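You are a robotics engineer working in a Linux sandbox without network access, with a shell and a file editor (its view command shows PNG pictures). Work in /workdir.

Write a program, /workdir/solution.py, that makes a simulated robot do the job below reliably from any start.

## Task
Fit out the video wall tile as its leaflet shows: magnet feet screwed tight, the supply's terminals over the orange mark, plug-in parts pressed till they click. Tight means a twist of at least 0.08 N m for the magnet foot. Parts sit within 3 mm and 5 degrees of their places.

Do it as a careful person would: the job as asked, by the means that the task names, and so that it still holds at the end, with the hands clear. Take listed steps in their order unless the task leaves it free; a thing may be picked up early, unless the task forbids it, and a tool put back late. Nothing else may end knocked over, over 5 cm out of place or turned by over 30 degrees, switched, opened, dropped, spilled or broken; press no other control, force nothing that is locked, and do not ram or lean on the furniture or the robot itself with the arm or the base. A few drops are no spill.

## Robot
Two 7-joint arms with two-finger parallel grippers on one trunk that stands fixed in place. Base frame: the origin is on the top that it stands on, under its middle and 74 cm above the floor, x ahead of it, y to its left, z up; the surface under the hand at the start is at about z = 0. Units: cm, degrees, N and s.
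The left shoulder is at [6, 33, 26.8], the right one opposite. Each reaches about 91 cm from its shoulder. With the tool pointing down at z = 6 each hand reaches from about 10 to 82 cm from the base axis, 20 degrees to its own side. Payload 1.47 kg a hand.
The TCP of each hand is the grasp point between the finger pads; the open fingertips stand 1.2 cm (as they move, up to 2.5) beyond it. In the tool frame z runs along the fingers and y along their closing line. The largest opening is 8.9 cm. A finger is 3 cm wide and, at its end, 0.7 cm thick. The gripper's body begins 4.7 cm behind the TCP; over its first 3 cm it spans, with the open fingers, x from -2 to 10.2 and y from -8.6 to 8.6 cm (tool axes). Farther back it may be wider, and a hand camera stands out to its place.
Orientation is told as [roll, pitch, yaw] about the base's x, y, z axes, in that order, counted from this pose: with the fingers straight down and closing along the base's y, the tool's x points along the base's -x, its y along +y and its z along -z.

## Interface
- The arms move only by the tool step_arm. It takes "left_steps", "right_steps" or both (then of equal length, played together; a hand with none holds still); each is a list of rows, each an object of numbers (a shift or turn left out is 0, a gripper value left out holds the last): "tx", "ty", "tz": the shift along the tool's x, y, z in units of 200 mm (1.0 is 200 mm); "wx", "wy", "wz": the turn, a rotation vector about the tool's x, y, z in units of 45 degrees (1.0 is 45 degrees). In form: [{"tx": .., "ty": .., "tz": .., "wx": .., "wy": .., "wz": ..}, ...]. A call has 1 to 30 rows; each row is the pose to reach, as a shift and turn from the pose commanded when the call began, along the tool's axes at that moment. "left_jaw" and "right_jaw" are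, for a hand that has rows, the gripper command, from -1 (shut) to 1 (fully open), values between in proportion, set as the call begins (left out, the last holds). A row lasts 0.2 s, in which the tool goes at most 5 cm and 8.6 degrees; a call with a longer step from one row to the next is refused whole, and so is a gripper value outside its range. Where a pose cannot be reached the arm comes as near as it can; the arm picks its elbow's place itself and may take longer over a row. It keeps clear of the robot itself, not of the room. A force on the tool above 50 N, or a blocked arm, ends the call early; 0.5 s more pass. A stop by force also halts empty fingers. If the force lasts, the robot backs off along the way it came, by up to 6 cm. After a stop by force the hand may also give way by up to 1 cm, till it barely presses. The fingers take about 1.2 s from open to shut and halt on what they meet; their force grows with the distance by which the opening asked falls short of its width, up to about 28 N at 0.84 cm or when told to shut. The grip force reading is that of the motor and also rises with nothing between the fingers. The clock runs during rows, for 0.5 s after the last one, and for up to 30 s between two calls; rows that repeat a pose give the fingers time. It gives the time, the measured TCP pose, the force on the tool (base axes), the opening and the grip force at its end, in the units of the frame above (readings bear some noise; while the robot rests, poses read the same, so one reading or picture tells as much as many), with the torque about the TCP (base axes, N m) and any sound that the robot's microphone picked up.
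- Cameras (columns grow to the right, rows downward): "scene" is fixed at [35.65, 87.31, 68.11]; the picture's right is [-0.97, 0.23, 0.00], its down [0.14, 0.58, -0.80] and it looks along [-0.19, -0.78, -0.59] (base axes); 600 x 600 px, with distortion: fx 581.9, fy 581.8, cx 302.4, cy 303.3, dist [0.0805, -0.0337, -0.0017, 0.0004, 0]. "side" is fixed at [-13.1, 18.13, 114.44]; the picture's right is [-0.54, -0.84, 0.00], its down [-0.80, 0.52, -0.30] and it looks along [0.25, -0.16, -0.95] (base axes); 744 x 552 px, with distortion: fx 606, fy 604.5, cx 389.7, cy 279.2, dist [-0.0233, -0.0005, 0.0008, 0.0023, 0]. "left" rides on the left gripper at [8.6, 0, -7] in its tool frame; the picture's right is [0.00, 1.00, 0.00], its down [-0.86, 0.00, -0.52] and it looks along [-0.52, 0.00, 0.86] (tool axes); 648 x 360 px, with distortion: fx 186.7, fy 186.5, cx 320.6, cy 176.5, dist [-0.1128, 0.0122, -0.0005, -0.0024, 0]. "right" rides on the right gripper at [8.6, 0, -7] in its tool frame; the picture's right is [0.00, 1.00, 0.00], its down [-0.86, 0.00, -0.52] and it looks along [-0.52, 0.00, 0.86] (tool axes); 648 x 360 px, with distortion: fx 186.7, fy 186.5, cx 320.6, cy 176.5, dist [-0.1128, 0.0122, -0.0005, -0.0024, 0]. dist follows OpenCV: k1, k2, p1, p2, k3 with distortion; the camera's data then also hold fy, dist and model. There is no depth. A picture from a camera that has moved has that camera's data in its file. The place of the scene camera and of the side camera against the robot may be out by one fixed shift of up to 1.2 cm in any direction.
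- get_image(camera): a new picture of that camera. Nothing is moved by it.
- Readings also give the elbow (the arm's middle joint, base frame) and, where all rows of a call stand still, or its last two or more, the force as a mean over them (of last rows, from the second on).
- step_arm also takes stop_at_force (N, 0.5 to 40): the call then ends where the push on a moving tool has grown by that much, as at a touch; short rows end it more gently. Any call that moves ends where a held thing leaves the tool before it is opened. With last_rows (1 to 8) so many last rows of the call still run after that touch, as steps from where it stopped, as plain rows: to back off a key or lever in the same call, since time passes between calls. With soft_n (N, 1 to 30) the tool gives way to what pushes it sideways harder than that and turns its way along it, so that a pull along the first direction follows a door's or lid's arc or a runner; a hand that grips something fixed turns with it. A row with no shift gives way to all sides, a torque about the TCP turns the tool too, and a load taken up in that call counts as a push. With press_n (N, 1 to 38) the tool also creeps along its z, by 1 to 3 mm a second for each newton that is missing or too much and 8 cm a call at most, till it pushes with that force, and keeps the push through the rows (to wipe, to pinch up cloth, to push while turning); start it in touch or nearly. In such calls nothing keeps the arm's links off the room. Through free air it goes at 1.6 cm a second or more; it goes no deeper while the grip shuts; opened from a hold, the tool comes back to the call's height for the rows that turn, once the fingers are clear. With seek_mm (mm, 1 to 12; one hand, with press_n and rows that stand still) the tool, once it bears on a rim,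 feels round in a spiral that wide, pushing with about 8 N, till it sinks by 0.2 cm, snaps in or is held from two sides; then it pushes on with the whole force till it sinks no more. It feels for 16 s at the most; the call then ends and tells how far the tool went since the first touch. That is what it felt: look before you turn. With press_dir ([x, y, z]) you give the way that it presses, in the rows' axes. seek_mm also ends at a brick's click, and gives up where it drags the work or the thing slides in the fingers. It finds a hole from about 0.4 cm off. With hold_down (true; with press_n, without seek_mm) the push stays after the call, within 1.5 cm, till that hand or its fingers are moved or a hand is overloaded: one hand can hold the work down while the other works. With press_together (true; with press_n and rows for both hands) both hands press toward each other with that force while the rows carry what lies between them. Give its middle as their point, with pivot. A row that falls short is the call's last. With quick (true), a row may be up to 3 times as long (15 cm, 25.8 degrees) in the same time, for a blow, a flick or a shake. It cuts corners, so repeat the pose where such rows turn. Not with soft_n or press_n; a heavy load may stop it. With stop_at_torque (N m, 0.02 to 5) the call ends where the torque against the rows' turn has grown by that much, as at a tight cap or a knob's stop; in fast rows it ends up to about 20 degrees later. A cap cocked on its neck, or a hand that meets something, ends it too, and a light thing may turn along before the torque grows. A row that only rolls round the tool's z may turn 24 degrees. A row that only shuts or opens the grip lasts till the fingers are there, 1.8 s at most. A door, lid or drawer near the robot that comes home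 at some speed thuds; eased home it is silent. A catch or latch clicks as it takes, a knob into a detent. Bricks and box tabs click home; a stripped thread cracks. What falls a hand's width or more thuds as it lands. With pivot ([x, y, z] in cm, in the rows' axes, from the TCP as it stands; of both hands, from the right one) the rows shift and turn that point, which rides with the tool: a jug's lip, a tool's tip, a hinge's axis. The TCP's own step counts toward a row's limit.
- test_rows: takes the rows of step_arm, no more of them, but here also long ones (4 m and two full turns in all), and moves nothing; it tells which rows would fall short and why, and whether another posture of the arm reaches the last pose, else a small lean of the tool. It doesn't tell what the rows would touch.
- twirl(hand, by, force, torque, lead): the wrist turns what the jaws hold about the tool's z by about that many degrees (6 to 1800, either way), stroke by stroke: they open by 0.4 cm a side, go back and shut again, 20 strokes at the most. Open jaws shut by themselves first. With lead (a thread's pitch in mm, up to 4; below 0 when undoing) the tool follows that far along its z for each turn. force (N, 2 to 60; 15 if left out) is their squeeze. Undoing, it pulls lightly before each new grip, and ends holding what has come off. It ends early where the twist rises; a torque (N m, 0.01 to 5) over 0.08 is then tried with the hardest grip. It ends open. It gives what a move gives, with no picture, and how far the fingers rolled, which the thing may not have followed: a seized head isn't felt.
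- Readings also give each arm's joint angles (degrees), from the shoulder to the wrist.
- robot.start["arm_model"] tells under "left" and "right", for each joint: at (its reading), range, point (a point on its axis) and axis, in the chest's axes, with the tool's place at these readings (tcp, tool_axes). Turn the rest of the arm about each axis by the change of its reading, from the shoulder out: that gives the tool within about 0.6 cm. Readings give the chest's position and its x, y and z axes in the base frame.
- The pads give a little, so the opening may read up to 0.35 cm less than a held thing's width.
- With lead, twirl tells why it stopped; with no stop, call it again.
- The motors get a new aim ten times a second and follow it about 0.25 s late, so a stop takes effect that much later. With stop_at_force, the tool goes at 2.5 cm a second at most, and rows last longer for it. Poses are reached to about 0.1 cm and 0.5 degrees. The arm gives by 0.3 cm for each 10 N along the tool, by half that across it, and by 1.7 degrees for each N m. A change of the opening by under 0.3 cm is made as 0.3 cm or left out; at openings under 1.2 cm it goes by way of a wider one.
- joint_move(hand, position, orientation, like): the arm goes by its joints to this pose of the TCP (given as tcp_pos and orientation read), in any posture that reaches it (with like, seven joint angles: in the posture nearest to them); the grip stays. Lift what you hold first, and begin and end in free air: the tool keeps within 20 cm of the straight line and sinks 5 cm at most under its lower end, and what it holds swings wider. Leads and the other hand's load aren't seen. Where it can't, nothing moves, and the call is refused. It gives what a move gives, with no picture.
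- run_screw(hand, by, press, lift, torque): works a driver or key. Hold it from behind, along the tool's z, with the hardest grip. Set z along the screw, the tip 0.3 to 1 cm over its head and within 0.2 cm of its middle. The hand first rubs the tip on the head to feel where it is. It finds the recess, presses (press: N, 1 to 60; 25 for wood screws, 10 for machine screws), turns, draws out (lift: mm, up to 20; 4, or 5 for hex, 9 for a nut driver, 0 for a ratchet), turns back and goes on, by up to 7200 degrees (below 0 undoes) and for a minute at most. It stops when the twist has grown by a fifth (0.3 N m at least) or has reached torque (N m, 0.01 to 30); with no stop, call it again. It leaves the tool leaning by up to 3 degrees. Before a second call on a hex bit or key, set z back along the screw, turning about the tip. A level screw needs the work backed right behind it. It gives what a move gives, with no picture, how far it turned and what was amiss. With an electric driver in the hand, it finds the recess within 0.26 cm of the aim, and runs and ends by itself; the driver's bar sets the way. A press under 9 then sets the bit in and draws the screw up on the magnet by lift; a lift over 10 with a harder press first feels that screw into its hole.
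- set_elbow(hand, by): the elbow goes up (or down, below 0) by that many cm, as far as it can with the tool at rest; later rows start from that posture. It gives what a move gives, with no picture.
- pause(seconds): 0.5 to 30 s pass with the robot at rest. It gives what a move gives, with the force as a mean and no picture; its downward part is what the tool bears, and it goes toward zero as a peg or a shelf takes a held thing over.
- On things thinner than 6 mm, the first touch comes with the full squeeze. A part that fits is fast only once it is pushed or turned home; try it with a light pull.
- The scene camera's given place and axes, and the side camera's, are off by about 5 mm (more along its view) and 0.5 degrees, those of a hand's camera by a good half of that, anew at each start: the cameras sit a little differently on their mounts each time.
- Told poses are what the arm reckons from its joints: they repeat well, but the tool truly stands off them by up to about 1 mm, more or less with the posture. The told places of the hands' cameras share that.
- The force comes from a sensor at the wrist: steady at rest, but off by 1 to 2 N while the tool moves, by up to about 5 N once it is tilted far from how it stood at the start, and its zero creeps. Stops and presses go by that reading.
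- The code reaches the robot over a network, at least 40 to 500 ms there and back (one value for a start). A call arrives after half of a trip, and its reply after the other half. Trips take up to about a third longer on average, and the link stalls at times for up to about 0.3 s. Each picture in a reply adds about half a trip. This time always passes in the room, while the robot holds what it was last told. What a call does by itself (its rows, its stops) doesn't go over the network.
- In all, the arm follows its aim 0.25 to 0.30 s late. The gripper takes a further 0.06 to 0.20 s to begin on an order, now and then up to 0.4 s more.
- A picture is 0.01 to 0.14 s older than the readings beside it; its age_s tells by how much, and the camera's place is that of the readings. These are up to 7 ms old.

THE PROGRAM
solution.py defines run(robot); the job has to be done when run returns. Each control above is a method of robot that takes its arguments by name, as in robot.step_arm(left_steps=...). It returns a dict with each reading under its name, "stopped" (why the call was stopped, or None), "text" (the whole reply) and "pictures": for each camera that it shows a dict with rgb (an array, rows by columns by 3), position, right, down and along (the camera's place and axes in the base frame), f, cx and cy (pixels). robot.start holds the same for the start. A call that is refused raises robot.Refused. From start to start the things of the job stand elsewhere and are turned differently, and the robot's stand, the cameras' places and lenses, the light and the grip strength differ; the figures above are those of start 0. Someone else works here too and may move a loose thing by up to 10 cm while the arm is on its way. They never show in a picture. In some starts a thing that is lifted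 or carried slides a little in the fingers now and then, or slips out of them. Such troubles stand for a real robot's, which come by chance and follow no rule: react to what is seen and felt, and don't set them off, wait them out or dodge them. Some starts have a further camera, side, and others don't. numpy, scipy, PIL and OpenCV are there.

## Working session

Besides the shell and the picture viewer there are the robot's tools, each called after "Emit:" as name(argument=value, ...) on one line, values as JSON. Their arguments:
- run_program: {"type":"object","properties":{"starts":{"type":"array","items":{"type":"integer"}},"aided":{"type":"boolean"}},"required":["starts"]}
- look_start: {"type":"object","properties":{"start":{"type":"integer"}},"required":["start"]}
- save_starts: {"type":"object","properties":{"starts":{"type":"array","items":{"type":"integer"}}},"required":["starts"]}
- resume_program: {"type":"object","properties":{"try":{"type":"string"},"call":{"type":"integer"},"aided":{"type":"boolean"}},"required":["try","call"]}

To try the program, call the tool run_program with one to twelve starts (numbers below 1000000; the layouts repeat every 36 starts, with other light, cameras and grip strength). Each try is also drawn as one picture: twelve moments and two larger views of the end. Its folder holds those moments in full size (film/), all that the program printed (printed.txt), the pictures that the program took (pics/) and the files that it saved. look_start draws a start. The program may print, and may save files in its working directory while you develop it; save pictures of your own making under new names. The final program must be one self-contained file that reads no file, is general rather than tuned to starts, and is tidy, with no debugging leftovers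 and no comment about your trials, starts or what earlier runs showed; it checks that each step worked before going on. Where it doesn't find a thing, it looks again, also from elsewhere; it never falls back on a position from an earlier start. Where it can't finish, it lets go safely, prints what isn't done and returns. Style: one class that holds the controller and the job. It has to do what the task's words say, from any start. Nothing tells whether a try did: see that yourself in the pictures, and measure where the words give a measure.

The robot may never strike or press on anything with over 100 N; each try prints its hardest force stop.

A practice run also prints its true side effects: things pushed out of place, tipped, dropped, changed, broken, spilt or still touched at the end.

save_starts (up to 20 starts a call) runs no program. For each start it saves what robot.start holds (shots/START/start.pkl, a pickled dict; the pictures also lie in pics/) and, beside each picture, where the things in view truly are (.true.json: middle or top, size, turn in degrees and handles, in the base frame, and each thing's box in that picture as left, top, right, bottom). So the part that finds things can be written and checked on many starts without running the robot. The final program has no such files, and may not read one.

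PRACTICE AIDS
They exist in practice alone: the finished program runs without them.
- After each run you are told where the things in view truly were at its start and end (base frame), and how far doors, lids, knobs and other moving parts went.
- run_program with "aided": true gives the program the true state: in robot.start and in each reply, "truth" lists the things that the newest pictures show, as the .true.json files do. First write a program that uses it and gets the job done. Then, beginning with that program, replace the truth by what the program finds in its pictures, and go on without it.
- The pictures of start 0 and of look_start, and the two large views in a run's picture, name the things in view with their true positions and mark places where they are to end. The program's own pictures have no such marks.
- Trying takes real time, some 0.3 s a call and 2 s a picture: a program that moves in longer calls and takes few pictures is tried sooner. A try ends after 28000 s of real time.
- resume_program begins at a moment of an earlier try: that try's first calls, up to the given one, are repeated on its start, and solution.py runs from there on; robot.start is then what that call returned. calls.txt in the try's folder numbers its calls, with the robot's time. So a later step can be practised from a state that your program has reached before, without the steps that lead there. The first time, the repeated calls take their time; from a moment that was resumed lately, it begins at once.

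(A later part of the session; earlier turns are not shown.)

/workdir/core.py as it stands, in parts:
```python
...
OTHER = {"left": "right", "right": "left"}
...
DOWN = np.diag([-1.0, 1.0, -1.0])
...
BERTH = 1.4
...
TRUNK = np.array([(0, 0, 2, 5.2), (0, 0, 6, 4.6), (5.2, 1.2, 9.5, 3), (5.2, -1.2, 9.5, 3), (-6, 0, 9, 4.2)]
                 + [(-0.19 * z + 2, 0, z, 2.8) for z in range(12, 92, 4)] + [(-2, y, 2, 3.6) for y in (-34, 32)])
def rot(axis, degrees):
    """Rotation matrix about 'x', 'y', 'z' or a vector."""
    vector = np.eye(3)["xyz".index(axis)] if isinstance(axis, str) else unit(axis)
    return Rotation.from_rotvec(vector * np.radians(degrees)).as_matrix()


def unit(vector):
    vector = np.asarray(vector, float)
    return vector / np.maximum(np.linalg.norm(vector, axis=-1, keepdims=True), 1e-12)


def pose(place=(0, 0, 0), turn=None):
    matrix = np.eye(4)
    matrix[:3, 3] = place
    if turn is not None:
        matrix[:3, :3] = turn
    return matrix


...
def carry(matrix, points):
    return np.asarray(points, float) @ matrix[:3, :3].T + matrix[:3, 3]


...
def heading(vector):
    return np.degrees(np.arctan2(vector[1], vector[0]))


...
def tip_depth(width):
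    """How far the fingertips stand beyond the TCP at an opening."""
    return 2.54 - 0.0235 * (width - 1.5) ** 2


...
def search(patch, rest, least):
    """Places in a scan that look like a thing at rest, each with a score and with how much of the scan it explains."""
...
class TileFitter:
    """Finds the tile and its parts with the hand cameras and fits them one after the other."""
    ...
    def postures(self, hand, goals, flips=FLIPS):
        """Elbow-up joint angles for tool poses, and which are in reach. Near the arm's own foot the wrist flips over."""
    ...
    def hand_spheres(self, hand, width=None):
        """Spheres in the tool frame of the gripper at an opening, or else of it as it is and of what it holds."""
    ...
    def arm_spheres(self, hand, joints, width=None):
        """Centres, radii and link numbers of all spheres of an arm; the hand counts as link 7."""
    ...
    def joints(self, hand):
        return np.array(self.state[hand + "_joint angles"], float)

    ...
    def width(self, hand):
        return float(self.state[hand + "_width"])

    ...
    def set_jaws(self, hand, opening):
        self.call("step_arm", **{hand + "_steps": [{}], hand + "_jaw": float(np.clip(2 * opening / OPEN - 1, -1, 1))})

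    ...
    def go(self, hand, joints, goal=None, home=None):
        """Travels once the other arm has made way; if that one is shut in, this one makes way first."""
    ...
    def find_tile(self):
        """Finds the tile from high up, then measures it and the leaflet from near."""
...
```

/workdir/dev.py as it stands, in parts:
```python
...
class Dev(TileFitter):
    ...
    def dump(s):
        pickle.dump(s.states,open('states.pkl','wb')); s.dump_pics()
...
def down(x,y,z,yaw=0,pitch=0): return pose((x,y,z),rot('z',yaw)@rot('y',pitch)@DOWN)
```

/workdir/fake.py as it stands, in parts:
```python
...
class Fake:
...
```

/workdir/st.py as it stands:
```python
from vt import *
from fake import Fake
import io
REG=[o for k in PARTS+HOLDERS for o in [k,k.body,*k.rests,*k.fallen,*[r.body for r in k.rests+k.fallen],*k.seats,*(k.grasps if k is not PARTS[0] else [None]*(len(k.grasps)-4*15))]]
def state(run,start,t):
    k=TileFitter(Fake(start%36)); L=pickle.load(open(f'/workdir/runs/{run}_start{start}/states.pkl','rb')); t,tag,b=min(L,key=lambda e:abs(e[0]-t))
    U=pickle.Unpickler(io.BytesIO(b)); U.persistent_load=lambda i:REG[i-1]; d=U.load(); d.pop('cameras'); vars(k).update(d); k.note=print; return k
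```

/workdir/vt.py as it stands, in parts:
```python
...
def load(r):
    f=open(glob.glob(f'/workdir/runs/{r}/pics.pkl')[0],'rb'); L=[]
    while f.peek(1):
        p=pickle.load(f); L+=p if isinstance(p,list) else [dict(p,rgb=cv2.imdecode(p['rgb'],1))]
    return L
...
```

```bash
cd /workdir; ls shots | tr '\n' ' '; cat fake.py | head -50; python3 - <<'E'
import json,glob,numpy as np,os
rows=[]
for d in sorted(glob.glob('shots/*'),key=lambda s:int(s.split('/')[1])):
    S=int(d.split('/')[1]); seen={}
    for f in glob.glob(d+'/**/*.true.json',recursive=True):
        J=json.load(open(f))
        L=J if isinstance(J,list) else J.get('things',J)
        for t in L:
            if 'centre' in t: seen[(t['name'],tuple(np.round(t['centre'],1)))]=t
    for (n,c),t in seen.items():
        dd=min(np.hypot(c[0]-6,c[1]-s) for s in (33,-33)); d0=np.hypot(c[0],c[1])
        if dd<15 or d0<14: rows.append((round(min(dd,d0+2),1),S,S%36,n,c,t.get('turn',t.get('yaw'))))
for r in sorted(rows): print(r)
E
```

```text
0 1 10 11 12 13 14 15 16 17 18 19 2 20 21 22 23 24 25 26 27 28 29 3 30 31 32 33 34 35 4 5 6 7 8 9 """kinematic stand-in for the robot, to test planning offline"""
import pickle,copy,numpy as np
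from core import *
class Fake:
    class Refused(Exception): pass
    def __init__(s,n):
        s.start=pickle.load(open(f'/workdir/shots/{n}/start.pkl','rb')); s.st=dict(s.start); s.k=TileFitter(s); s.n=0
    def setq(s,h,q):
        T=s.k.forward(h,q)[0]; s.st=dict(s.st); s.st[h+'_joint angles']=list(q); s.st[h+'_tcp_pos']=list(T[:3,3]); s.st[h+'_orientation']=list(Rotation.from_matrix(T[:3,:3]@DOWN).as_euler('xyz',degrees=True)); s.st['stopped']=None; s.st['time']+=2; return s.st
    def joint_move(s,hand,position,orientation,like): s.n+=1; return s.setq(hand,s.k.inverse(hand,pose(position,Rotation.from_euler('xyz',orientation,degrees=True).as_matrix()@DOWN),[like])[0][0])
    def pause(s,seconds): return s.st
    def get_image(s,camera): return dict(pictures=s.start['pictures'])
(np.float64(9.8), 0, 0, 'locating pin', (np.float64(10.6), np.float64(24.3), np.float64(0.7)), -157.0)
(np.float64(10.0), 1, 1, 'locating pin', (np.float64(13.8), np.float64(-26.7), np.float64(0.7)), 45.0)
(np.float64(10.0), 27, 27, 'magnet foot', (np.float64(6.7), np.float64(23.0), np.float64(1.2)), 113.0)
(np.float64(10.3), 25, 25, 'hub board', (np.float64(16.3), np.float64(-33.9), np.float64(0.9)), 78.0)
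(np.float64(10.5), 21, 21, 'receiving card', (np.float64(16.4), np.float64(-34.3), np.float64(0.8)), 25.0)
(np.float64(11.0), 3, 3, 'magnet foot', (np.float64(15.9), np.float64(-28.1), np.float64(1.2)), -113.0)
(np.float64(11.0), 27, 27, 'side lock', (np.float64(16.9), np.float64(34.7), np.float64(0.8)), -131.0)
(np.float64(11.1), 23, 23, 'magnet foot', (np.float64(7.0), np.float64(-5.8), np.float64(1.2)), 27.0)
(np.float64(11.2), 9, 9, 'magnet foot', (np.float64(12.0), np.float64(-23.6), np.float64(1.2)), 96.0)
(np.float64(11.3), 0, 0, 'locating pin', (np.float64(17.2), np.float64(34.8), np.float64(0.7)), 54.0)
(np.float64(11.3), 16, 16, 'locating pin', (np.float64(7.3), np.float64(21.8), np.float64(0.7)), -82.0)
(np.float64(11.5), 2, 2, 'magnet foot', (np.float64(7.9), np.float64(21.7), np.float64(1.2)), -114.0)
(np.float64(11.6), 4, 4, 'magnet foot', (np.float64(3.2), np.float64(9.0), np.float64(1.2)), 174.0)
(np.float64(11.7), 1, 1, 'locating pin', (np.float64(1.6), np.float64(-22.2), np.float64(0.7)), -111.0)
(np.float64(11.7), 9, 9, 'magnet foot', (np.float64(15.2), np.float64(-40.3), np.float64(1.2)), -130.0)
(np.float64(11.8), 4, 4, 'power inlet', (np.float64(7.8), np.float64(-21.3), np.float64(1.4)), 69.0)
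(np.float64(11.9), 33, 33, 'magnet foot', (np.float64(12.3), np.float64(22.9), np.float64(1.2)), -110.0)
(np.float64(12.0), 6, 6, 'magnet foot', (np.float64(9.3), np.float64(-21.5), np.float64(1.2)), 51.0)
(np.float64(12.0), 33, 33, 'magnet foot', (np.float64(16.7), np.float64(38.4), np.float64(1.2)), 125.0)
(np.float64(12.2), 18, 18, 'side lock', (np.float64(10.2), np.float64(-0.1), np.float64(0.8)), 118.0)
(np.float64(12.2), 24, 24, 'magnet foot', (np.float64(18.0), np.float64(31.0), np.float64(1.2)), 123.0)
(np.float64(12.3), 20, 20, 'receiving card', (np.float64(6.9), np.float64(-20.7), np.float64(0.8)), -37.0)
(np.float64(12.5), 1, 1, 'magnet foot', (np.float64(0.0), np.float64(-10.5), np.float64(1.2)), -20.0)
(np.float64(12.6), 11, 11, 'power inlet', (np.float64(12.7), np.float64(-43.7), np.float64(1.4)), -166.0)
(np.float64(12.6), 31, 31, 'hub board', (np.float64(16.1), np.float64(-25.5), np.float64(0.9)), -87.0)
(np.float64(12.6), 33, 33, 'side lock', (np.float64(18.4), np.float64(30.6), np.float64(0.8)), -167.0)
(np.float64(12.7), 15, 15, 'power inlet', (np.float64(13.5), np.float64(-22.7), np.float64(1.4)), -80.0)
(np.float64(12.8), 16, 16, 'side lock', (np.float64(6.6), np.float64(-8.5), np.float64(0.8)), -18.0)
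(np.float64(12.9), 11, 11, 'locating pin', (np.float64(16.6), np.float64(-25.7), np.float64(0.7)), -99.0)
(np.float64(12.9), 14, 14, 'magnet foot', (np.float64(18.7), np.float64(30.5), np.float64(1.2)), 39.0)
(np.float64(13.0), 15, 15, 'magnet foot', (np.float64(10.7), np.float64(2.7), np.float64(1.2)), -38.0)
(np.float64(13.0), 31, 31, 'magnet foot', (np.float64(12.0), np.float64(21.5), np.float64(1.2)), 46.0)
(np.float64(13.1), 30, 30, 'locating pin', (np.float64(18.8), np.float64(-35.8), np.float64(0.7)), 79.0)
(np.float64(13.2), 10, 10, 'side lock', (np.float64(17.5), np.float64(26.6), np.float64(0.8)), 65.0)
(np.float64(13.2), 18, 18, 'magnet foot', (np.float64(19.1), np.float64(31.6), np.float64(1.2)), 131.0)
(np.float64(13.4), 12, 12, 'magnet foot', (np.float64(19.4), np.float64(33.2), np.float64(1.2)), 101.0)
(np.float64(13.4), 19, 19, 'locating pin', (np.float64(19.2), np.float64(30.9), np.float64(0.7)), 79.0)
(np.float64(13.5), 22, 22, 'hub board', (np.float64(10.9), np.float64(-45.6), np.float64(0.9)), -99.0)
(np.float64(13.6), 28, 28, 'side lock', (np.float64(-0.4), np.float64(21.0), np.float64(0.8)), 32.0)
(np.float64(13.8), 2, 2, 'magnet foot', (np.float64(11.8), np.float64(-1.0), np.float64(1.2)), -176.0)
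(np.float64(13.9), 3, 3, 'side lock', (np.float64(11.8), np.float64(-1.6), np.float64(0.8)), -103.0)
(np.float64(13.9), 20, 20, 'carrying handle', (np.float64(8.2), np.float64(19.3), np.float64(0.7)), -42.0)
(np.float64(14.0), 3, 3, 'magnet foot', (np.float64(11.1), np.float64(20.0), np.float64(1.2)), 120.0)
(np.float64(14.0), 23, 23, 'magnet foot', (np.float64(12.8), np.float64(-20.8), np.float64(1.2)), 135.0)
(np.float64(14.1), 22, 22, 'magnet foot', (np.float64(13.3), np.float64(-20.9), np.float64(1.2)), 176.0)
(np.float64(14.2), 34, 34, 'magnet foot', (np.float64(9.9), np.float64(7.1), np.float64(1.2)), 150.0)
(np.float64(14.3), 28, 28, 'side lock', (np.float64(11.5), np.float64(4.5), np.float64(0.8)), -33.0)
(np.float64(14.5), 24, 24, 'power supply', (np.float64(19.0), np.float64(-26.5), np.float64(1.5)), -35.0)
(np.float64(14.5), 33, 33, 'power supply', (np.float64(20.5), np.float64(-33.0), np.float64(1.5)), -83.0)
(np.float64(14.6), 9, 9, 'locating pin', (np.float64(11.5), np.float64(-5.2), np.float64(0.7)), 29.0)
(np.float64(14.6), 15, 15, 'side lock', (np.float64(12.2), np.float64(19.8), np.float64(0.8)), 71.0)
(np.float64(14.6), 20, 20, 'magnet foot', (np.float64(12.6), np.float64(-0.6), np.float64(1.2)), -78.0)
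(np.float64(14.6), 30, 30, 'side lock', (np.float64(11.2), np.float64(-19.4), np.float64(0.8)), -51.0)
(np.float64(14.6), 31, 31, 'carrying handle', (np.float64(10.3), np.float64(7.3), np.float64(0.7)), -65.0)
(np.float64(14.7), 19, 19, 'magnet foot', (np.float64(12.3), np.float64(3.0), np.float64(1.2)), -135.0)
(np.float64(14.7), 20, 20, 'side lock', (np.float64(10.3), np.float64(-7.4), np.float64(0.8)), 114.0)
(np.float64(14.7), 30, 30, 'magnet foot', (np.float64(19.2), np.float64(-26.6), np.float64(1.2)), 66.0)
(np.float64(14.7), 35, 35, 'power inlet', (np.float64(11.8), np.float64(-46.5), np.float64(1.4)), -110.0)
(np.float64(14.8), 28, 28, 'magnet foot', (np.float64(20.0), np.float64(37.9), np.float64(1.2)), -69.0)
(np.float64(14.8), 34, 34, 'power inlet', (np.float64(13.6), np.float64(-20.3), np.float64(1.4)), 125.0)
(np.float64(14.9), 5, 5, 'power inlet', (np.float64(15.3), np.float64(-44.7), np.float64(1.4)), -113.0)
(np.float64(15.2), 0, 0, 'side lock', (np.float64(13.2), np.float64(1.1), np.float64(0.8)), -3.0)
(np.float64(15.5), 26, 26, 'magnet foot', (np.float64(12.4), np.float64(-5.4), np.float64(1.2)), -116.0)
(np.float64(15.6), 32, 32, 'magnet foot', (np.float64(13.4), np.float64(-2.3), np.float64(1.2)), 168.0)
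(np.float64(15.7), 31, 31, 'locating pin', (np.float64(12.9), np.float64(-4.7), np.float64(0.7)), 158.0)
(np.float64(15.8), 7, 7, 'magnet foot', (np.float64(13.8), np.float64(1.0), np.float64(1.2)), 174.0)
(np.float64(15.9), 15, 15, 'magnet foot', (np.float64(8.9), np.float64(10.7), np.float64(1.2)), -163.0)
```

```bash
cd /workdir; cat job6.py; cat job.py; cat build.py; grep -n "def arm_clearance" -A12 src/f_motion.py
```

```text
def run(robot):
    s=Dev(robot); h='left'; s.log(robot.start['stopped'],s.force(h))
    def tell(tag):
        p=s.snap(h); T=s.tool(h)
        t=min([t for t in s.pics[-1]['truth'] if 'foot' in t['name']],key=lambda t:np.linalg.norm(t['centre']-T[:3,3]))
        s.log(tag,T[:3,3],s.force(h),s.width(h),np.array(t['centre']),t['tilt']); return t
    t=tell('start')
    s.set_jaws(h,3.46); tell('open'); s.glide(h,s.tool(h)@HOVER,1.5); tell('later')
    s.dump()
def run(robot):
    s=Dev(robot)
    try: s.run()
    except Exception:
        import traceback; s.log(traceback.format_exc()); print('EXC')
    finally:
        s.dump(); print('fitted',len(s.fitted),'t',s.state['time'])
import sys,glob,ast,re
src=''.join(open(f).read() for f in sorted(glob.glob('/workdir/src/*.py')))
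open('/workdir/core.py','w').write(src)
if len(sys.argv)>1: src+='\n'+open('/workdir/dev.py').read()+'\n'+open(sys.argv[1]).read()
else:
    drop=set()
    for n in ast.walk(ast.parse(src)):
        if isinstance(n,ast.Expr) and ast.unparse(n).startswith('self.note('): drop|=set(range(n.lineno,n.end_lineno+1))
    src=''.join(l for i,l in enumerate(src.splitlines(True),1) if i not in drop)
    src=re.sub(r'\n{4,}','\n\n\n',src); src=re.sub(r'\n{3,}(    # ---)',r'\n\n\1',src)
    assert 'note(' not in src
open('/workdir/solution.py','w').write(src)
compile(src,'solution.py','exec')
126:    def arm_clearance(self, hand, joints, other, width=None):
127-        """Gap between an arm and the other one."""
128-        centres, radii, links = self.arm_spheres(hand, joints, width)
129-        far, far_radii, far_links = self.arm_spheres(OTHER[hand], other)
130-        return sphere_gaps(centres[:, links >= 2], radii[links >= 2], far, far_radii + BERTH * (far_links <= 2))
131-
132-    def robot_clearance(self, hand, joints, width=None, other=None):
133-        """Gap between an arm and itself and the other arm (at its present or at given joint angles)."""
134-        centres, radii, links = self.arm_spheres(hand, joints, width)
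135-        outer, inner = links >= 5, links <= 2
136-        return np.minimum(
137-            self.arm_clearance(hand, joints, self.joints(OTHER[hand]) if other is None else other, width),
138-            sphere_gaps(centres[:, outer], radii[outer], centres[:, inner], radii[inner] + BERTH * (links[inner] == 0)))
```

```bash
cd /workdir; cat > job6.py <<'E'
def run(robot):
    s=Dev(robot); rng=np.random.default_rng(1); out=[]
    s.find_tile()
    for h,post,at,bear in (('left',(6,-33),(26,-30,14),(-25,70)),('right',(6,-33),(32,-30,14),(-40,70)),('left',(0,0),(24,6,14),(-30,70))):
        q,ok=s.postures(h,down(*at,180)); 
        s.go(h,q[0],down(*at,180),s.homes[OTHER[h]][1])
        for w in (0,4.5,8.8):
            s.set_jaws(h,w)
            for i in range(45 if w else 70):
                b=rng.uniform(*bear); d=rot('z',b)@X
                lean=rng.uniform(0,48); la=b+rng.uniform(-100,100)
                R=rot('z',la)@rot('y',lean)@rot('z',rng.uniform(0,360))@DOWN
                z=rng.uniform(2.2,4.5)
                goals=[pose(np.r_[post,z]+d*r,R) for r in np.r_[21,np.linspace(16.5,6.7,29)]]
                rows=[s.rows(h,g,np.inf,np.inf)[-1] for g in goals]
                try: t=robot.test_rows(**{h+'_steps':rows})['text']
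                except robot.Refused as e: t='REF '+str(e)
                out.append(dict(h=h,w=s.width(h),goals=goals,text=t,q=s.joints(h),other=s.joints(OTHER[h]),post=post))
    pickle.dump(out,open('tests.pkl','wb'))
    for o in out[:3]: print(o['text'][:700])
E
python3 build.py job6.py
```

```text
(no output)
```

Emit:
run_program(starts=[21], aided=true)

```text
start 21: the program ran to its end; ended at 137 s after 517 calls; force stops 0; side effects: none; picture: runs/073_start21/film.png
truly, at the start (base frame, cm): power supply middle [15.9, -16.6, 1.5], turned 84.0 degrees; hub cover middle [52.5, -26.2, 1.5], turned -8.0 degrees; magnet foot middle [16.9, 16.2, 1.2], turned 91.0 degrees; magnet foot middle [19.8, 26.7, 1.2], turned -119.0 degrees; magnet foot middle [32.6, 39.1, 1.2], turned 176.0 degrees; magnet foot middle [42.9, 43.6, 1.2], turned 27.0 degrees; locating pin middle [12.7, 6.4, 0.7], turned 72.0 degrees; locating pin middle [35.3, 21.7, 0.7], turned -70.0 degrees; side lock middle [64.6, 27.7, 0.8], turned 27.0 degrees; side lock middle [40.9, 24.8, 1.6], turned -90.0 degrees; power inlet middle [40.3, -34.5, 1.4], turned -101.0 degrees; power outlet middle [48.6, -38.8, 1.4], turned -83.0 degrees; carrying handle middle [41.6, 18.3, 0.7], turned 169.0 degrees; hub board middle [35.9, -21.5, 0.9], turned -167.0 degrees; receiving card middle [16.4, -34.3, 0.8], turned 25.0 degrees; video wall tile middle [36.5, 1.0, 2.2], turned -90.0 degrees
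truly, at the end (base frame, cm): power supply middle [15.9, -16.6, 1.5], turned 84.0 degrees; hub cover middle [52.5, -26.2, 1.5], turned -8.0 degrees; magnet foot middle [16.9, 16.2, 1.2], turned 91.0 degrees; magnet foot middle [19.8, 26.7, 1.2], turned -119.0 degrees; magnet foot middle [32.6, 39.1, 1.2], turned 176.0 degrees; magnet foot middle [42.9, 43.6, 1.2], turned 27.0 degrees; locating pin middle [12.7, 6.4, 0.7], turned 72.0 degrees; locating pin middle [35.3, 21.7, 0.7], turned -70.0 degrees; side lock middle [64.6, 27.7, 0.8], turned 27.0 degrees; side lock middle [40.9, 24.8, 1.6], turned -90.0 degrees; power inlet middle [40.3, -34.5, 1.4], turned -101.0 degrees; power outlet middle [48.6, -38.8, 1.4], turned -83.0 degrees; carrying handle middle [41.6, 18.3, 0.7], turned 169.0 degrees; hub board middle [35.9, -21.5, 0.9], turned -167.0 degrees; receiving card middle [16.4, -34.3, 0.8], turned 25.0 degrees; video wall tile middle [36.5, 1.0, 2.2], turned -90.0 degrees
left hand would fall short: row 1, 2, 3, 4, 5, 6, 7, 8, 9, 10, 11, 12, 13, 14, 15, 16, 17, 18, 19, 20, 21, 22, 23, 24, 25, 26, 27, 28, 29, 30 (row 1: the arm is stretched; short by 7.9 cm and 79.0 degrees; no clear posture reaches the last pose from here)
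left hand would fall short: row 23, 24, 25, 26, 27, 28, 29, 30 (row 23: the arm would meet the robot's body; short by 0.4 cm and 0.0 degrees; no clear posture reaches the last pose from here)
left hand would fall short: row 19, 20, 21, 22, 23, 24, 25, 26, 27, 28, 29, 30 (row 19: the arm would meet the robot's body; short by 0.6 cm and 0.0 degrees; no clear posture reaches the last pose from here)
```

```bash
cd /workdir; cat > t81.py <<'E'
from st import *
import re,collections
O=pickle.load(open('runs/073_start21/tests.pkl','rb'))
k=TileFitter(Fake(21))
R=[]
print(collections.Counter((o['h'],o['post'],(re.search(r'\(row \d+: ([^;]*);',o['text']) or [0,'none'])[1]) for o in O))
for o in O:
    m=re.search(r'\(row (\d+): ([^;]*); short by ([\d.]+) cm and ([\d.]+)',o['text'])
    if not m or int(m[1])<3 or 'meet' not in m[2] or float(m[4])>1: continue
    n=int(m[1])-1; G=o['goals'][n].copy(); d=unit(o['goals'][1][:3,3]-o['goals'][2][:3,3]); G[:3,3]+=d*float(m[3])
    B=k.hand_spheres(None,o['w']); C=carry(G,B[:,:3])
    if o['post']==(0,0):
        g=np.linalg.norm(C[:,None]-TRUNK[:,:3],axis=-1)-TRUNK[:,3]-B[:,3:]; g=g.min(1)
    else:
        far,fr,fl=k.arm_spheres('right',o['other'] if o['h']=='left' else o['q']); far,fr=far[0][fl==0],fr[fl==0]
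        g=(np.linalg.norm(C[:,None]-far,axis=-1)-fr-BERTH-B[:,3:]).min(1)
    tipr=np.linalg.norm(carry(G,(0,0,tip_depth(o['w'])))[:2]-o['post'])
    R.append(dict(o,G=G,why=m[2],g=g.min(),ball=B[g.argmin()],tipr=tipr))
for key in sorted({(r['h'],r['post'],round(r['w'])) for r in R}):
    S=[r for r in R if (r['h'],r['post'],round(r['w']))==key]
    print(key,len(S),np.percentile([r['g'] for r in S],[0,10,50,90,100]).round(2))
for r in sorted([r for r in R if r['post']!=(0,0) and r['w']<5],key=lambda r:-r['g'])[::3]:
    G=r['G']; d=unit(np.r_[G[:2,3]-r['post'],0])
    print(r['h'][0],round(r['w']),r['why'][-10:],'g %.2f'%r['g'],'r %.1f z %.1f'%(np.linalg.norm(G[:2,3]-r['post']),G[2,3]),'bear %d'%heading(d),'tip %.1f'%r['tipr'],'toward',(-d@G[:3,:3]).round(2),r['ball'].round(1))
pickle.dump(R,open('/tmp/R.pkl','wb'))
E
python3 t81.py
```

```text
Counter({('right', (6, -33), "the arm would meet the robot's body"): 123, ('left', (6, -33), "the arm would meet the robot's body"): 114, ('left', (0, 0), "the arm would meet the robot's body"): 113, ('left', (6, -33), 'the arm is stretched'): 40, ('right', (6, -33), 'joint 4 at its end (1 is at the shoulder)'): 22, ('left', (0, 0), 'joint 4 at its end (1 is at the shoulder)'): 19, ('left', (0, 0), 'none'): 18, ('right', (6, -33), 'joint 2, 4 at its end (1 is at the shoulder)'): 11, ('left', (6, -33), 'joint 7 at its end (1 is at the shoulder)'): 4, ('right', (6, -33), 'joint 4, 7 at its end (1 is at the shoulder)'): 4, ('left', (0, 0), 'joint 2, 4 at its end (1 is at the shoulder)'): 4, ('left', (0, 0), 'joint 7 at its end (1 is at the shoulder)'): 3, ('left', (6, -33), 'the arm would meet the other arm'): 2, ('left', (0, 0), 'joint 4, 7 at its end (1 is at the shoulder)'): 2, ('left', (0, 0), 'the arm would meet the other arm'):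 1})
('left', (0, 0), 0) 45 [-5.24 -4.3  -3.26 -0.14  5.62]
('left', (0, 0), 5) 34 [-4.23 -3.83 -2.53 -1.03  0.85]
('left', (0, 0), 9) 22 [-3.5  -3.45 -2.27 -0.13  2.73]
('left', (6, -33), 0) 43 [-1.94 -1.19 -0.06  0.74  1.26]
('left', (6, -33), 4) 30 [-1.71 -1.02 -0.48  0.92  1.31]
('left', (6, -33), 9) 28 [-1.77 -1.5  -0.46  0.39  0.84]
('right', (6, -33), 0) 48 [-0.98 -0.66  0.63  1.27  2.45]
('right', (6, -33), 5) 30 [-1.95 -1.11  0.38  1.77  2.43]
('right', (6, -33), 9) 31 [-2.33 -1.11  0.18  1.09  2.3 ]
r 0 bot's body g 2.45 r 15.1 z 2.9 bear -35 tip 14.9 toward [-0.08  0.99  0.09] [ 0.   2.8 -7.2  3.1]
r 5 bot's body g 2.26 r 16.6 z 4.2 bear -15 tip 16.7 toward [-0.85  0.53 -0.06] [ -4.    0.  -10.8   2.9]
r 0 bot's body g 1.40 r 10.9 z 2.8 bear 34 tip 10.0 toward [0.11 0.9  0.42] [ 0.   4.2 -4.9  1.2]
r 0 bot's body g 1.28 r 11.0 z 2.5 bear 12 tip 9.9 toward [0.58 0.7  0.41] [1.2 0.4 2.2 0.4]
l 0 bot's body g 1.26 r 11.3 z 3.1 bear 11 tip 10.3 toward [-0.41  0.81  0.41] [ 0.   4.2 -4.9  1.2]
r 0 bot's body g 1.18 r 11.8 z 2.3 bear 10 tip 11.1 toward [-0.39 -0.86  0.32] [ 0.  -2.8 -7.2  3.1]
l 4 bot's body g 1.15 r 12.1 z 2.4 bear 29 tip 10.7 toward [0.11 0.78 0.61] [1.  2.9 1.  0.7]
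r 0 bot's body g 1.06 r 12.3 z 3.6 bear -18 tip 11.7 toward [ 0.47 -0.85  0.22] [ 0.  -2.8 -7.2  3.1]
r 0 bot's body g 1.01 r 12.7 z 2.9 bear 26 tip 12.2 toward [ 0.31 -0.93  0.21] [ 0.  -2.8 -7.2  3.1]
r 0 bot's body g 0.94 r 12.3 z 3.3 bear 21 tip 11.8 toward [0.66 0.73 0.18] [ 0.   2.8 -7.2  3.1]
l 0 bot's body g 0.91 r 12.9 z 2.8 bear 18 tip 12.6 toward [0.59 0.8  0.11] [ 0.   2.8 -7.2  3.1]
r 0 bot's body g 0.87 r 13.7 z 2.9 bear -33 tip 13.5 toward [-0.99 -0.04  0.09] [ -4.    0.  -10.8   2.9]
l 0 bot's body g 0.84 r 10.4 z 3.4 bear 12 tip 8.8 toward [ 0.18 -0.73  0.66] [ 1.2 -0.4  2.2  0.4]
l 0 bot's body g 0.75 r 12.0 z 4.1 bear 23 tip 11.4 toward [-0.27  0.93  0.26] [ 0.   4.2 -4.9  1.2]
l 0 bot's body g 0.70 r 10.2 z 4.1 bear 35 tip 8.7 toward [-0.36  0.69  0.62] [-1.2  0.4  2.2  0.4]
l 0 bot's body g 0.66 r 10.8 z 2.8 bear 44 tip 9.9 toward [-0.53 -0.77  0.36] [ 0.  -4.2 -4.9  1.2]
l 0 bot's body g 0.63 r 12.6 z 4.2 bear 28 tip 12.2 toward [ 0.13 -0.98  0.17] [ 0.  -4.2 -4.9  1.2]
l 0 bot's body g 0.60 r 10.3 z 2.3 bear 51 tip 9.3 toward [-0.41 -0.8   0.45] [ 0.  -4.2 -4.9  1.2]
r 0 bot's body g 0.55 r 13.4 z 2.8 bear -22 tip 13.2 toward [-0.96 -0.25  0.1 ] [ -4.    0.  -10.8   2.9]
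r 5 bot's body g 0.52 r 11.7 z 3.0 bear 61 tip 10.9 toward [-0.32  0.89  0.33] [-1.   2.9  1.   0.7]
l 0 bot's body g 0.44 r 13.0 z 2.3 bear 19 tip 12.9 toward [-0.37 -0.93  0.07] [ 0.  -2.8 -7.2  3.1]
r 0 bot's body g 0.38 r 9.8 z 3.0 bear 32 tip 8.3 toward [-0.3   0.74  0.61] [-1.2  0.4  2.2  0.4]
l 0 bot's body g 0.34 r 10.1 z 3.2 bear 30 tip 9.0 toward [-0.89 -0.07  0.46] [-1.2 -0.4  2.2  0.4]
l 0  other arm g 0.28 r 13.5 z 4.1 bear 1 tip 13.5 toward [ 0.31 -0.95  0.01] [  0.   -1.8 -11.    4.1]
r 0 bot's body g 0.24 r 9.6 z 3.8 bear 54 tip 8.0 toward [ 0.13 -0.74  0.66] [ 1.2 -0.4  2.2  0.4]
l 0 bot's body g 0.17 r 11.9 z 4.1 bear 37 tip 11.6 toward [-0.64  0.75  0.12] [ 0.   2.8 -7.2  3.1]
l 4 bot's body g 0.13 r 12.9 z 3.0 bear 6 tip 12.1 toward [-0.11  0.93  0.34] [ 0.   6.4 -5.1  1.2]
l 0 bot's body g 0.06 r 12.0 z 3.6 bear -10 tip 11.9 toward [-0.61 -0.79  0.08] [ -4.    0.  -10.8   2.9]
r 0 bot's body g -0.03 r 13.6 z 3.9 bear 39 tip 12.5 toward [0.89 0.09 0.45] [ 9.2  0.  -8.2  2.5]
r 0 bot's body g -0.16 r 9.7 z 3.8 bear 41 tip 9.4 toward [-0.85 -0.49  0.2 ] [ -4.    0.  -10.8   2.9]
l 4 bot's body g -0.22 r 12.4 z 3.7 bear 1 tip 11.6 toward [ 0.2  -0.92  0.34] [ 0.  -6.4 -5.1  1.2]
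l 4 bot's body g -0.27 r 11.3 z 2.9 bear 39 tip 10.5 toward [-0.51 -0.79  0.35] [ 0.  -6.4 -5.1  1.2]
l 0 bot's body g -0.30 r 9.4 z 2.3 bear 29 tip 7.7 toward [ 0.23 -0.66  0.72] [ 1.2 -0.4  2.2  0.4]
r 0 bot's body g -0.37 r 11.3 z 3.5 bear 65 tip 10.8 toward [ 0.23 -0.95  0.2 ] [ 0.  -2.8 -7.2  3.1]
r 0 bot's body g -0.41 r 9.3 z 2.4 bear 38 tip 8.4 toward [-0.8   0.41  0.43] [-1.2  0.4  2.2  0.4]
r 0 bot's body g -0.45 r 12.4 z 3.2 bear 52 tip 12.6 toward [-0.11  0.99 -0.04] [ 0.   2.8 -7.2  3.1]
l 0 bot's body g -0.54 r 9.5 z 2.3 bear 15 tip 8.1 toward [-0.79  0.07  0.61] [-1.2  0.4  2.2  0.4]
l 0 bot's body g -0.60 r 10.0 z 4.1 bear 53 tip 9.7 toward [-0.83 -0.54  0.15] [ 0.  -2.8 -7.2  3.1]
l 4 bot's body g -0.64 r 14.4 z 4.1 bear 64 tip 14.7 toward [-0.36  0.93 -0.11] [ 0.   6.4 -5.1  1.2]
r 0 bot's body g -0.71 r 12.9 z 3.4 bear -38 tip 12.0 toward [ 0.87 -0.33  0.37] [ 9.2  0.  -8.2  2.5]
l 0 bot's body g -0.78 r 12.0 z 4.5 bear 4 tip 12.0 toward [-0.94  0.33  0.01] [ -4.    0.  -10.8   2.9]
r 5 bot's body g -0.82 r 12.2 z 3.8 bear 55 tip 11.6 toward [ 0.29 -0.92  0.27] [ 0.  -6.5 -5.1  1.2]
l 4 bot's body g -0.84 r 16.2 z 2.4 bear 35 tip 15.8 toward [0.98 0.08 0.16] [ 9.2  0.  -8.2  2.5]
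r 0 bot's body g -0.94 r 13.1 z 3.8 bear -25 tip 12.4 toward [ 0.82 -0.5   0.3 ] [ 9.2  0.  -8.2  2.5]
l 4 bot's body g -0.98 r 11.1 z 2.6 bear 23 tip 10.6 toward [-0.96  0.17  0.2 ] [ -4.    0.  -10.8   2.9]
l 4 bot's body g -1.01 r 11.0 z 2.9 bear 61 tip 10.4 toward [-0.66 -0.71  0.25] [ 0.  -6.4 -5.1  1.2]
r 5 bot's body g -1.09 r 12.7 z 4.4 bear 14 tip 11.6 toward [0.85 0.23 0.47] [ 9.2  0.  -8.2  2.5]
l 4 bot's body g -1.17 r 13.2 z 2.4 bear 67 tip 12.9 toward [0.79 0.59 0.13] [ 9.2  0.  -8.2  2.5]
l 0 bot's body g -1.26 r 12.8 z 2.3 bear 50 tip 12.4 toward [0.63 0.75 0.19] [ 9.2  0.  -8.2  2.5]
l 4 bot's body g -1.71 r 12.2 z 2.9 bear 59 tip 11.7 toward [ 0.73 -0.65  0.23] [ 9.2  0.  -8.2  2.5]
r 5 bot's body g -1.95 r 11.2 z 3.7 bear 57 tip 10.0 toward [0.81 0.3  0.51] [ 9.2  0.  -8.2  2.5]
```

```bash
cd /workdir; cat > t82.py <<'E'
from st import *
from scipy.optimize import least_squares
R=[r for r in pickle.load(open('/tmp/R.pkl','rb')) if r['post']!=(0,0) and 'body' in r['why']]
k=TileFitter(Fake(21))
B=np.array([k.hand_spheres(None,r['w']) for r in R]); G=np.array([r['G'] for r in R])
C=np.einsum('nij,nkj->nki',G[:,:3,:3],B[...,:3])+G[:,None,:3,3]
one=[0]*6+[1]*9+[2]*2+[3,4]; grp=np.array(one*2+[5]*3+[6]*4+[7,8,8,9,9])
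def g(p,mode):
    d=C[...,:2]-(6+p[0],-33+p[1]); rad=B[...,3]+np.r_[0,p[6:15]][grp]
    if mode=='cyl': dist=np.linalg.norm(d,axis=-1)-p[2]
    elif mode=='box':
        b=np.abs(d)-p[3:5]; dist=np.linalg.norm(np.maximum(b,0),axis=-1)-p[2]
    elif mode=='cone': dist=np.linalg.norm(d,axis=-1)-p[2]-p[3]*C[...,2]/10
    elif mode=='boxz':
        b=np.concatenate([np.abs(d)-p[3:5],C[...,2:]-p[5]],-1); dist=np.linalg.norm(np.maximum(b,0),axis=-1)-p[2]
    elif mode=='cylz':
        b=np.stack([np.linalg.norm(d,axis=-1)-p[3],C[...,2]-p[5]],-1); dist=np.linalg.norm(np.maximum(b,0),axis=-1)-p[2]
    return (dist-rad).min(1)
for mode,p0 in (('cyl',[0,0,7.5,0,0,0]),('cone',[0,0,7.5,0,0,0]),('box',[0,0,3,4,4,0]),('box',[0,0,1,6,6,0]),('boxz',[0,0,2,5,5,12]),('cylz',[0,0,2,5,5,12])):
    p0=np.r_[p0,[0]*9]
    f=least_squares(lambda p:np.r_[g(p,mode),0.3*p[6:]],p0,loss='soft_l1',f_scale=.3)
    e=g(f.x,mode); print(mode,f.x.round(2),np.percentile(e,[0,5,25,75,95,100]).round(2))
E
python3 t82.py
```

```text
cyl [ 1.06 -0.26  6.6   0.48 -2.2   1.51  0.7   0.    0.16 -0.16  0.76  0.   -0.52 -1.05 -0.27] [-2.36 -0.69 -0.28  0.27  0.96  3.3 ]
cone [ 1.1  -0.27  6.    0.46  1.21  1.07  1.1  -0.    0.3  -0.11  0.85 -0.   -0.59 -1.1  -0.3 ] [-2.22 -0.66 -0.27  0.28  1.06  3.3 ]
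box [-1.38 -0.26  6.28  2.62  0.17 -0.    0.79  0.    0.23 -0.07  0.85 -0.   -0.44 -0.96 -0.28] [-2.38 -0.69 -0.28  0.27  0.95  3.3 ]
box [-8.15 -0.24  6.63  9.59  0.26 -0.   -0.05 -0.    0.05 -0.53  0.32 -0.35 -0.9  -1.5  -0.4 ] [-2.65 -0.7  -0.3   0.31  0.9   3.21]
boxz [ 1.18 -0.26  6.28  0.11  0.2  14.13  0.74  0.    0.18 -0.11  0.8   0.   -0.47 -0.98  0.  ] [-2.39 -0.69 -0.28  0.27  0.95  3.28]
cylz [ 3.14  0.62 -2.53 10.59 -7.68 15.1   1.85 -0.   -0.    1.25 -0.57 -1.57 -0.37  0.03  0.  ] [-0.   -0.   -0.    0.    0.    0.07]
```

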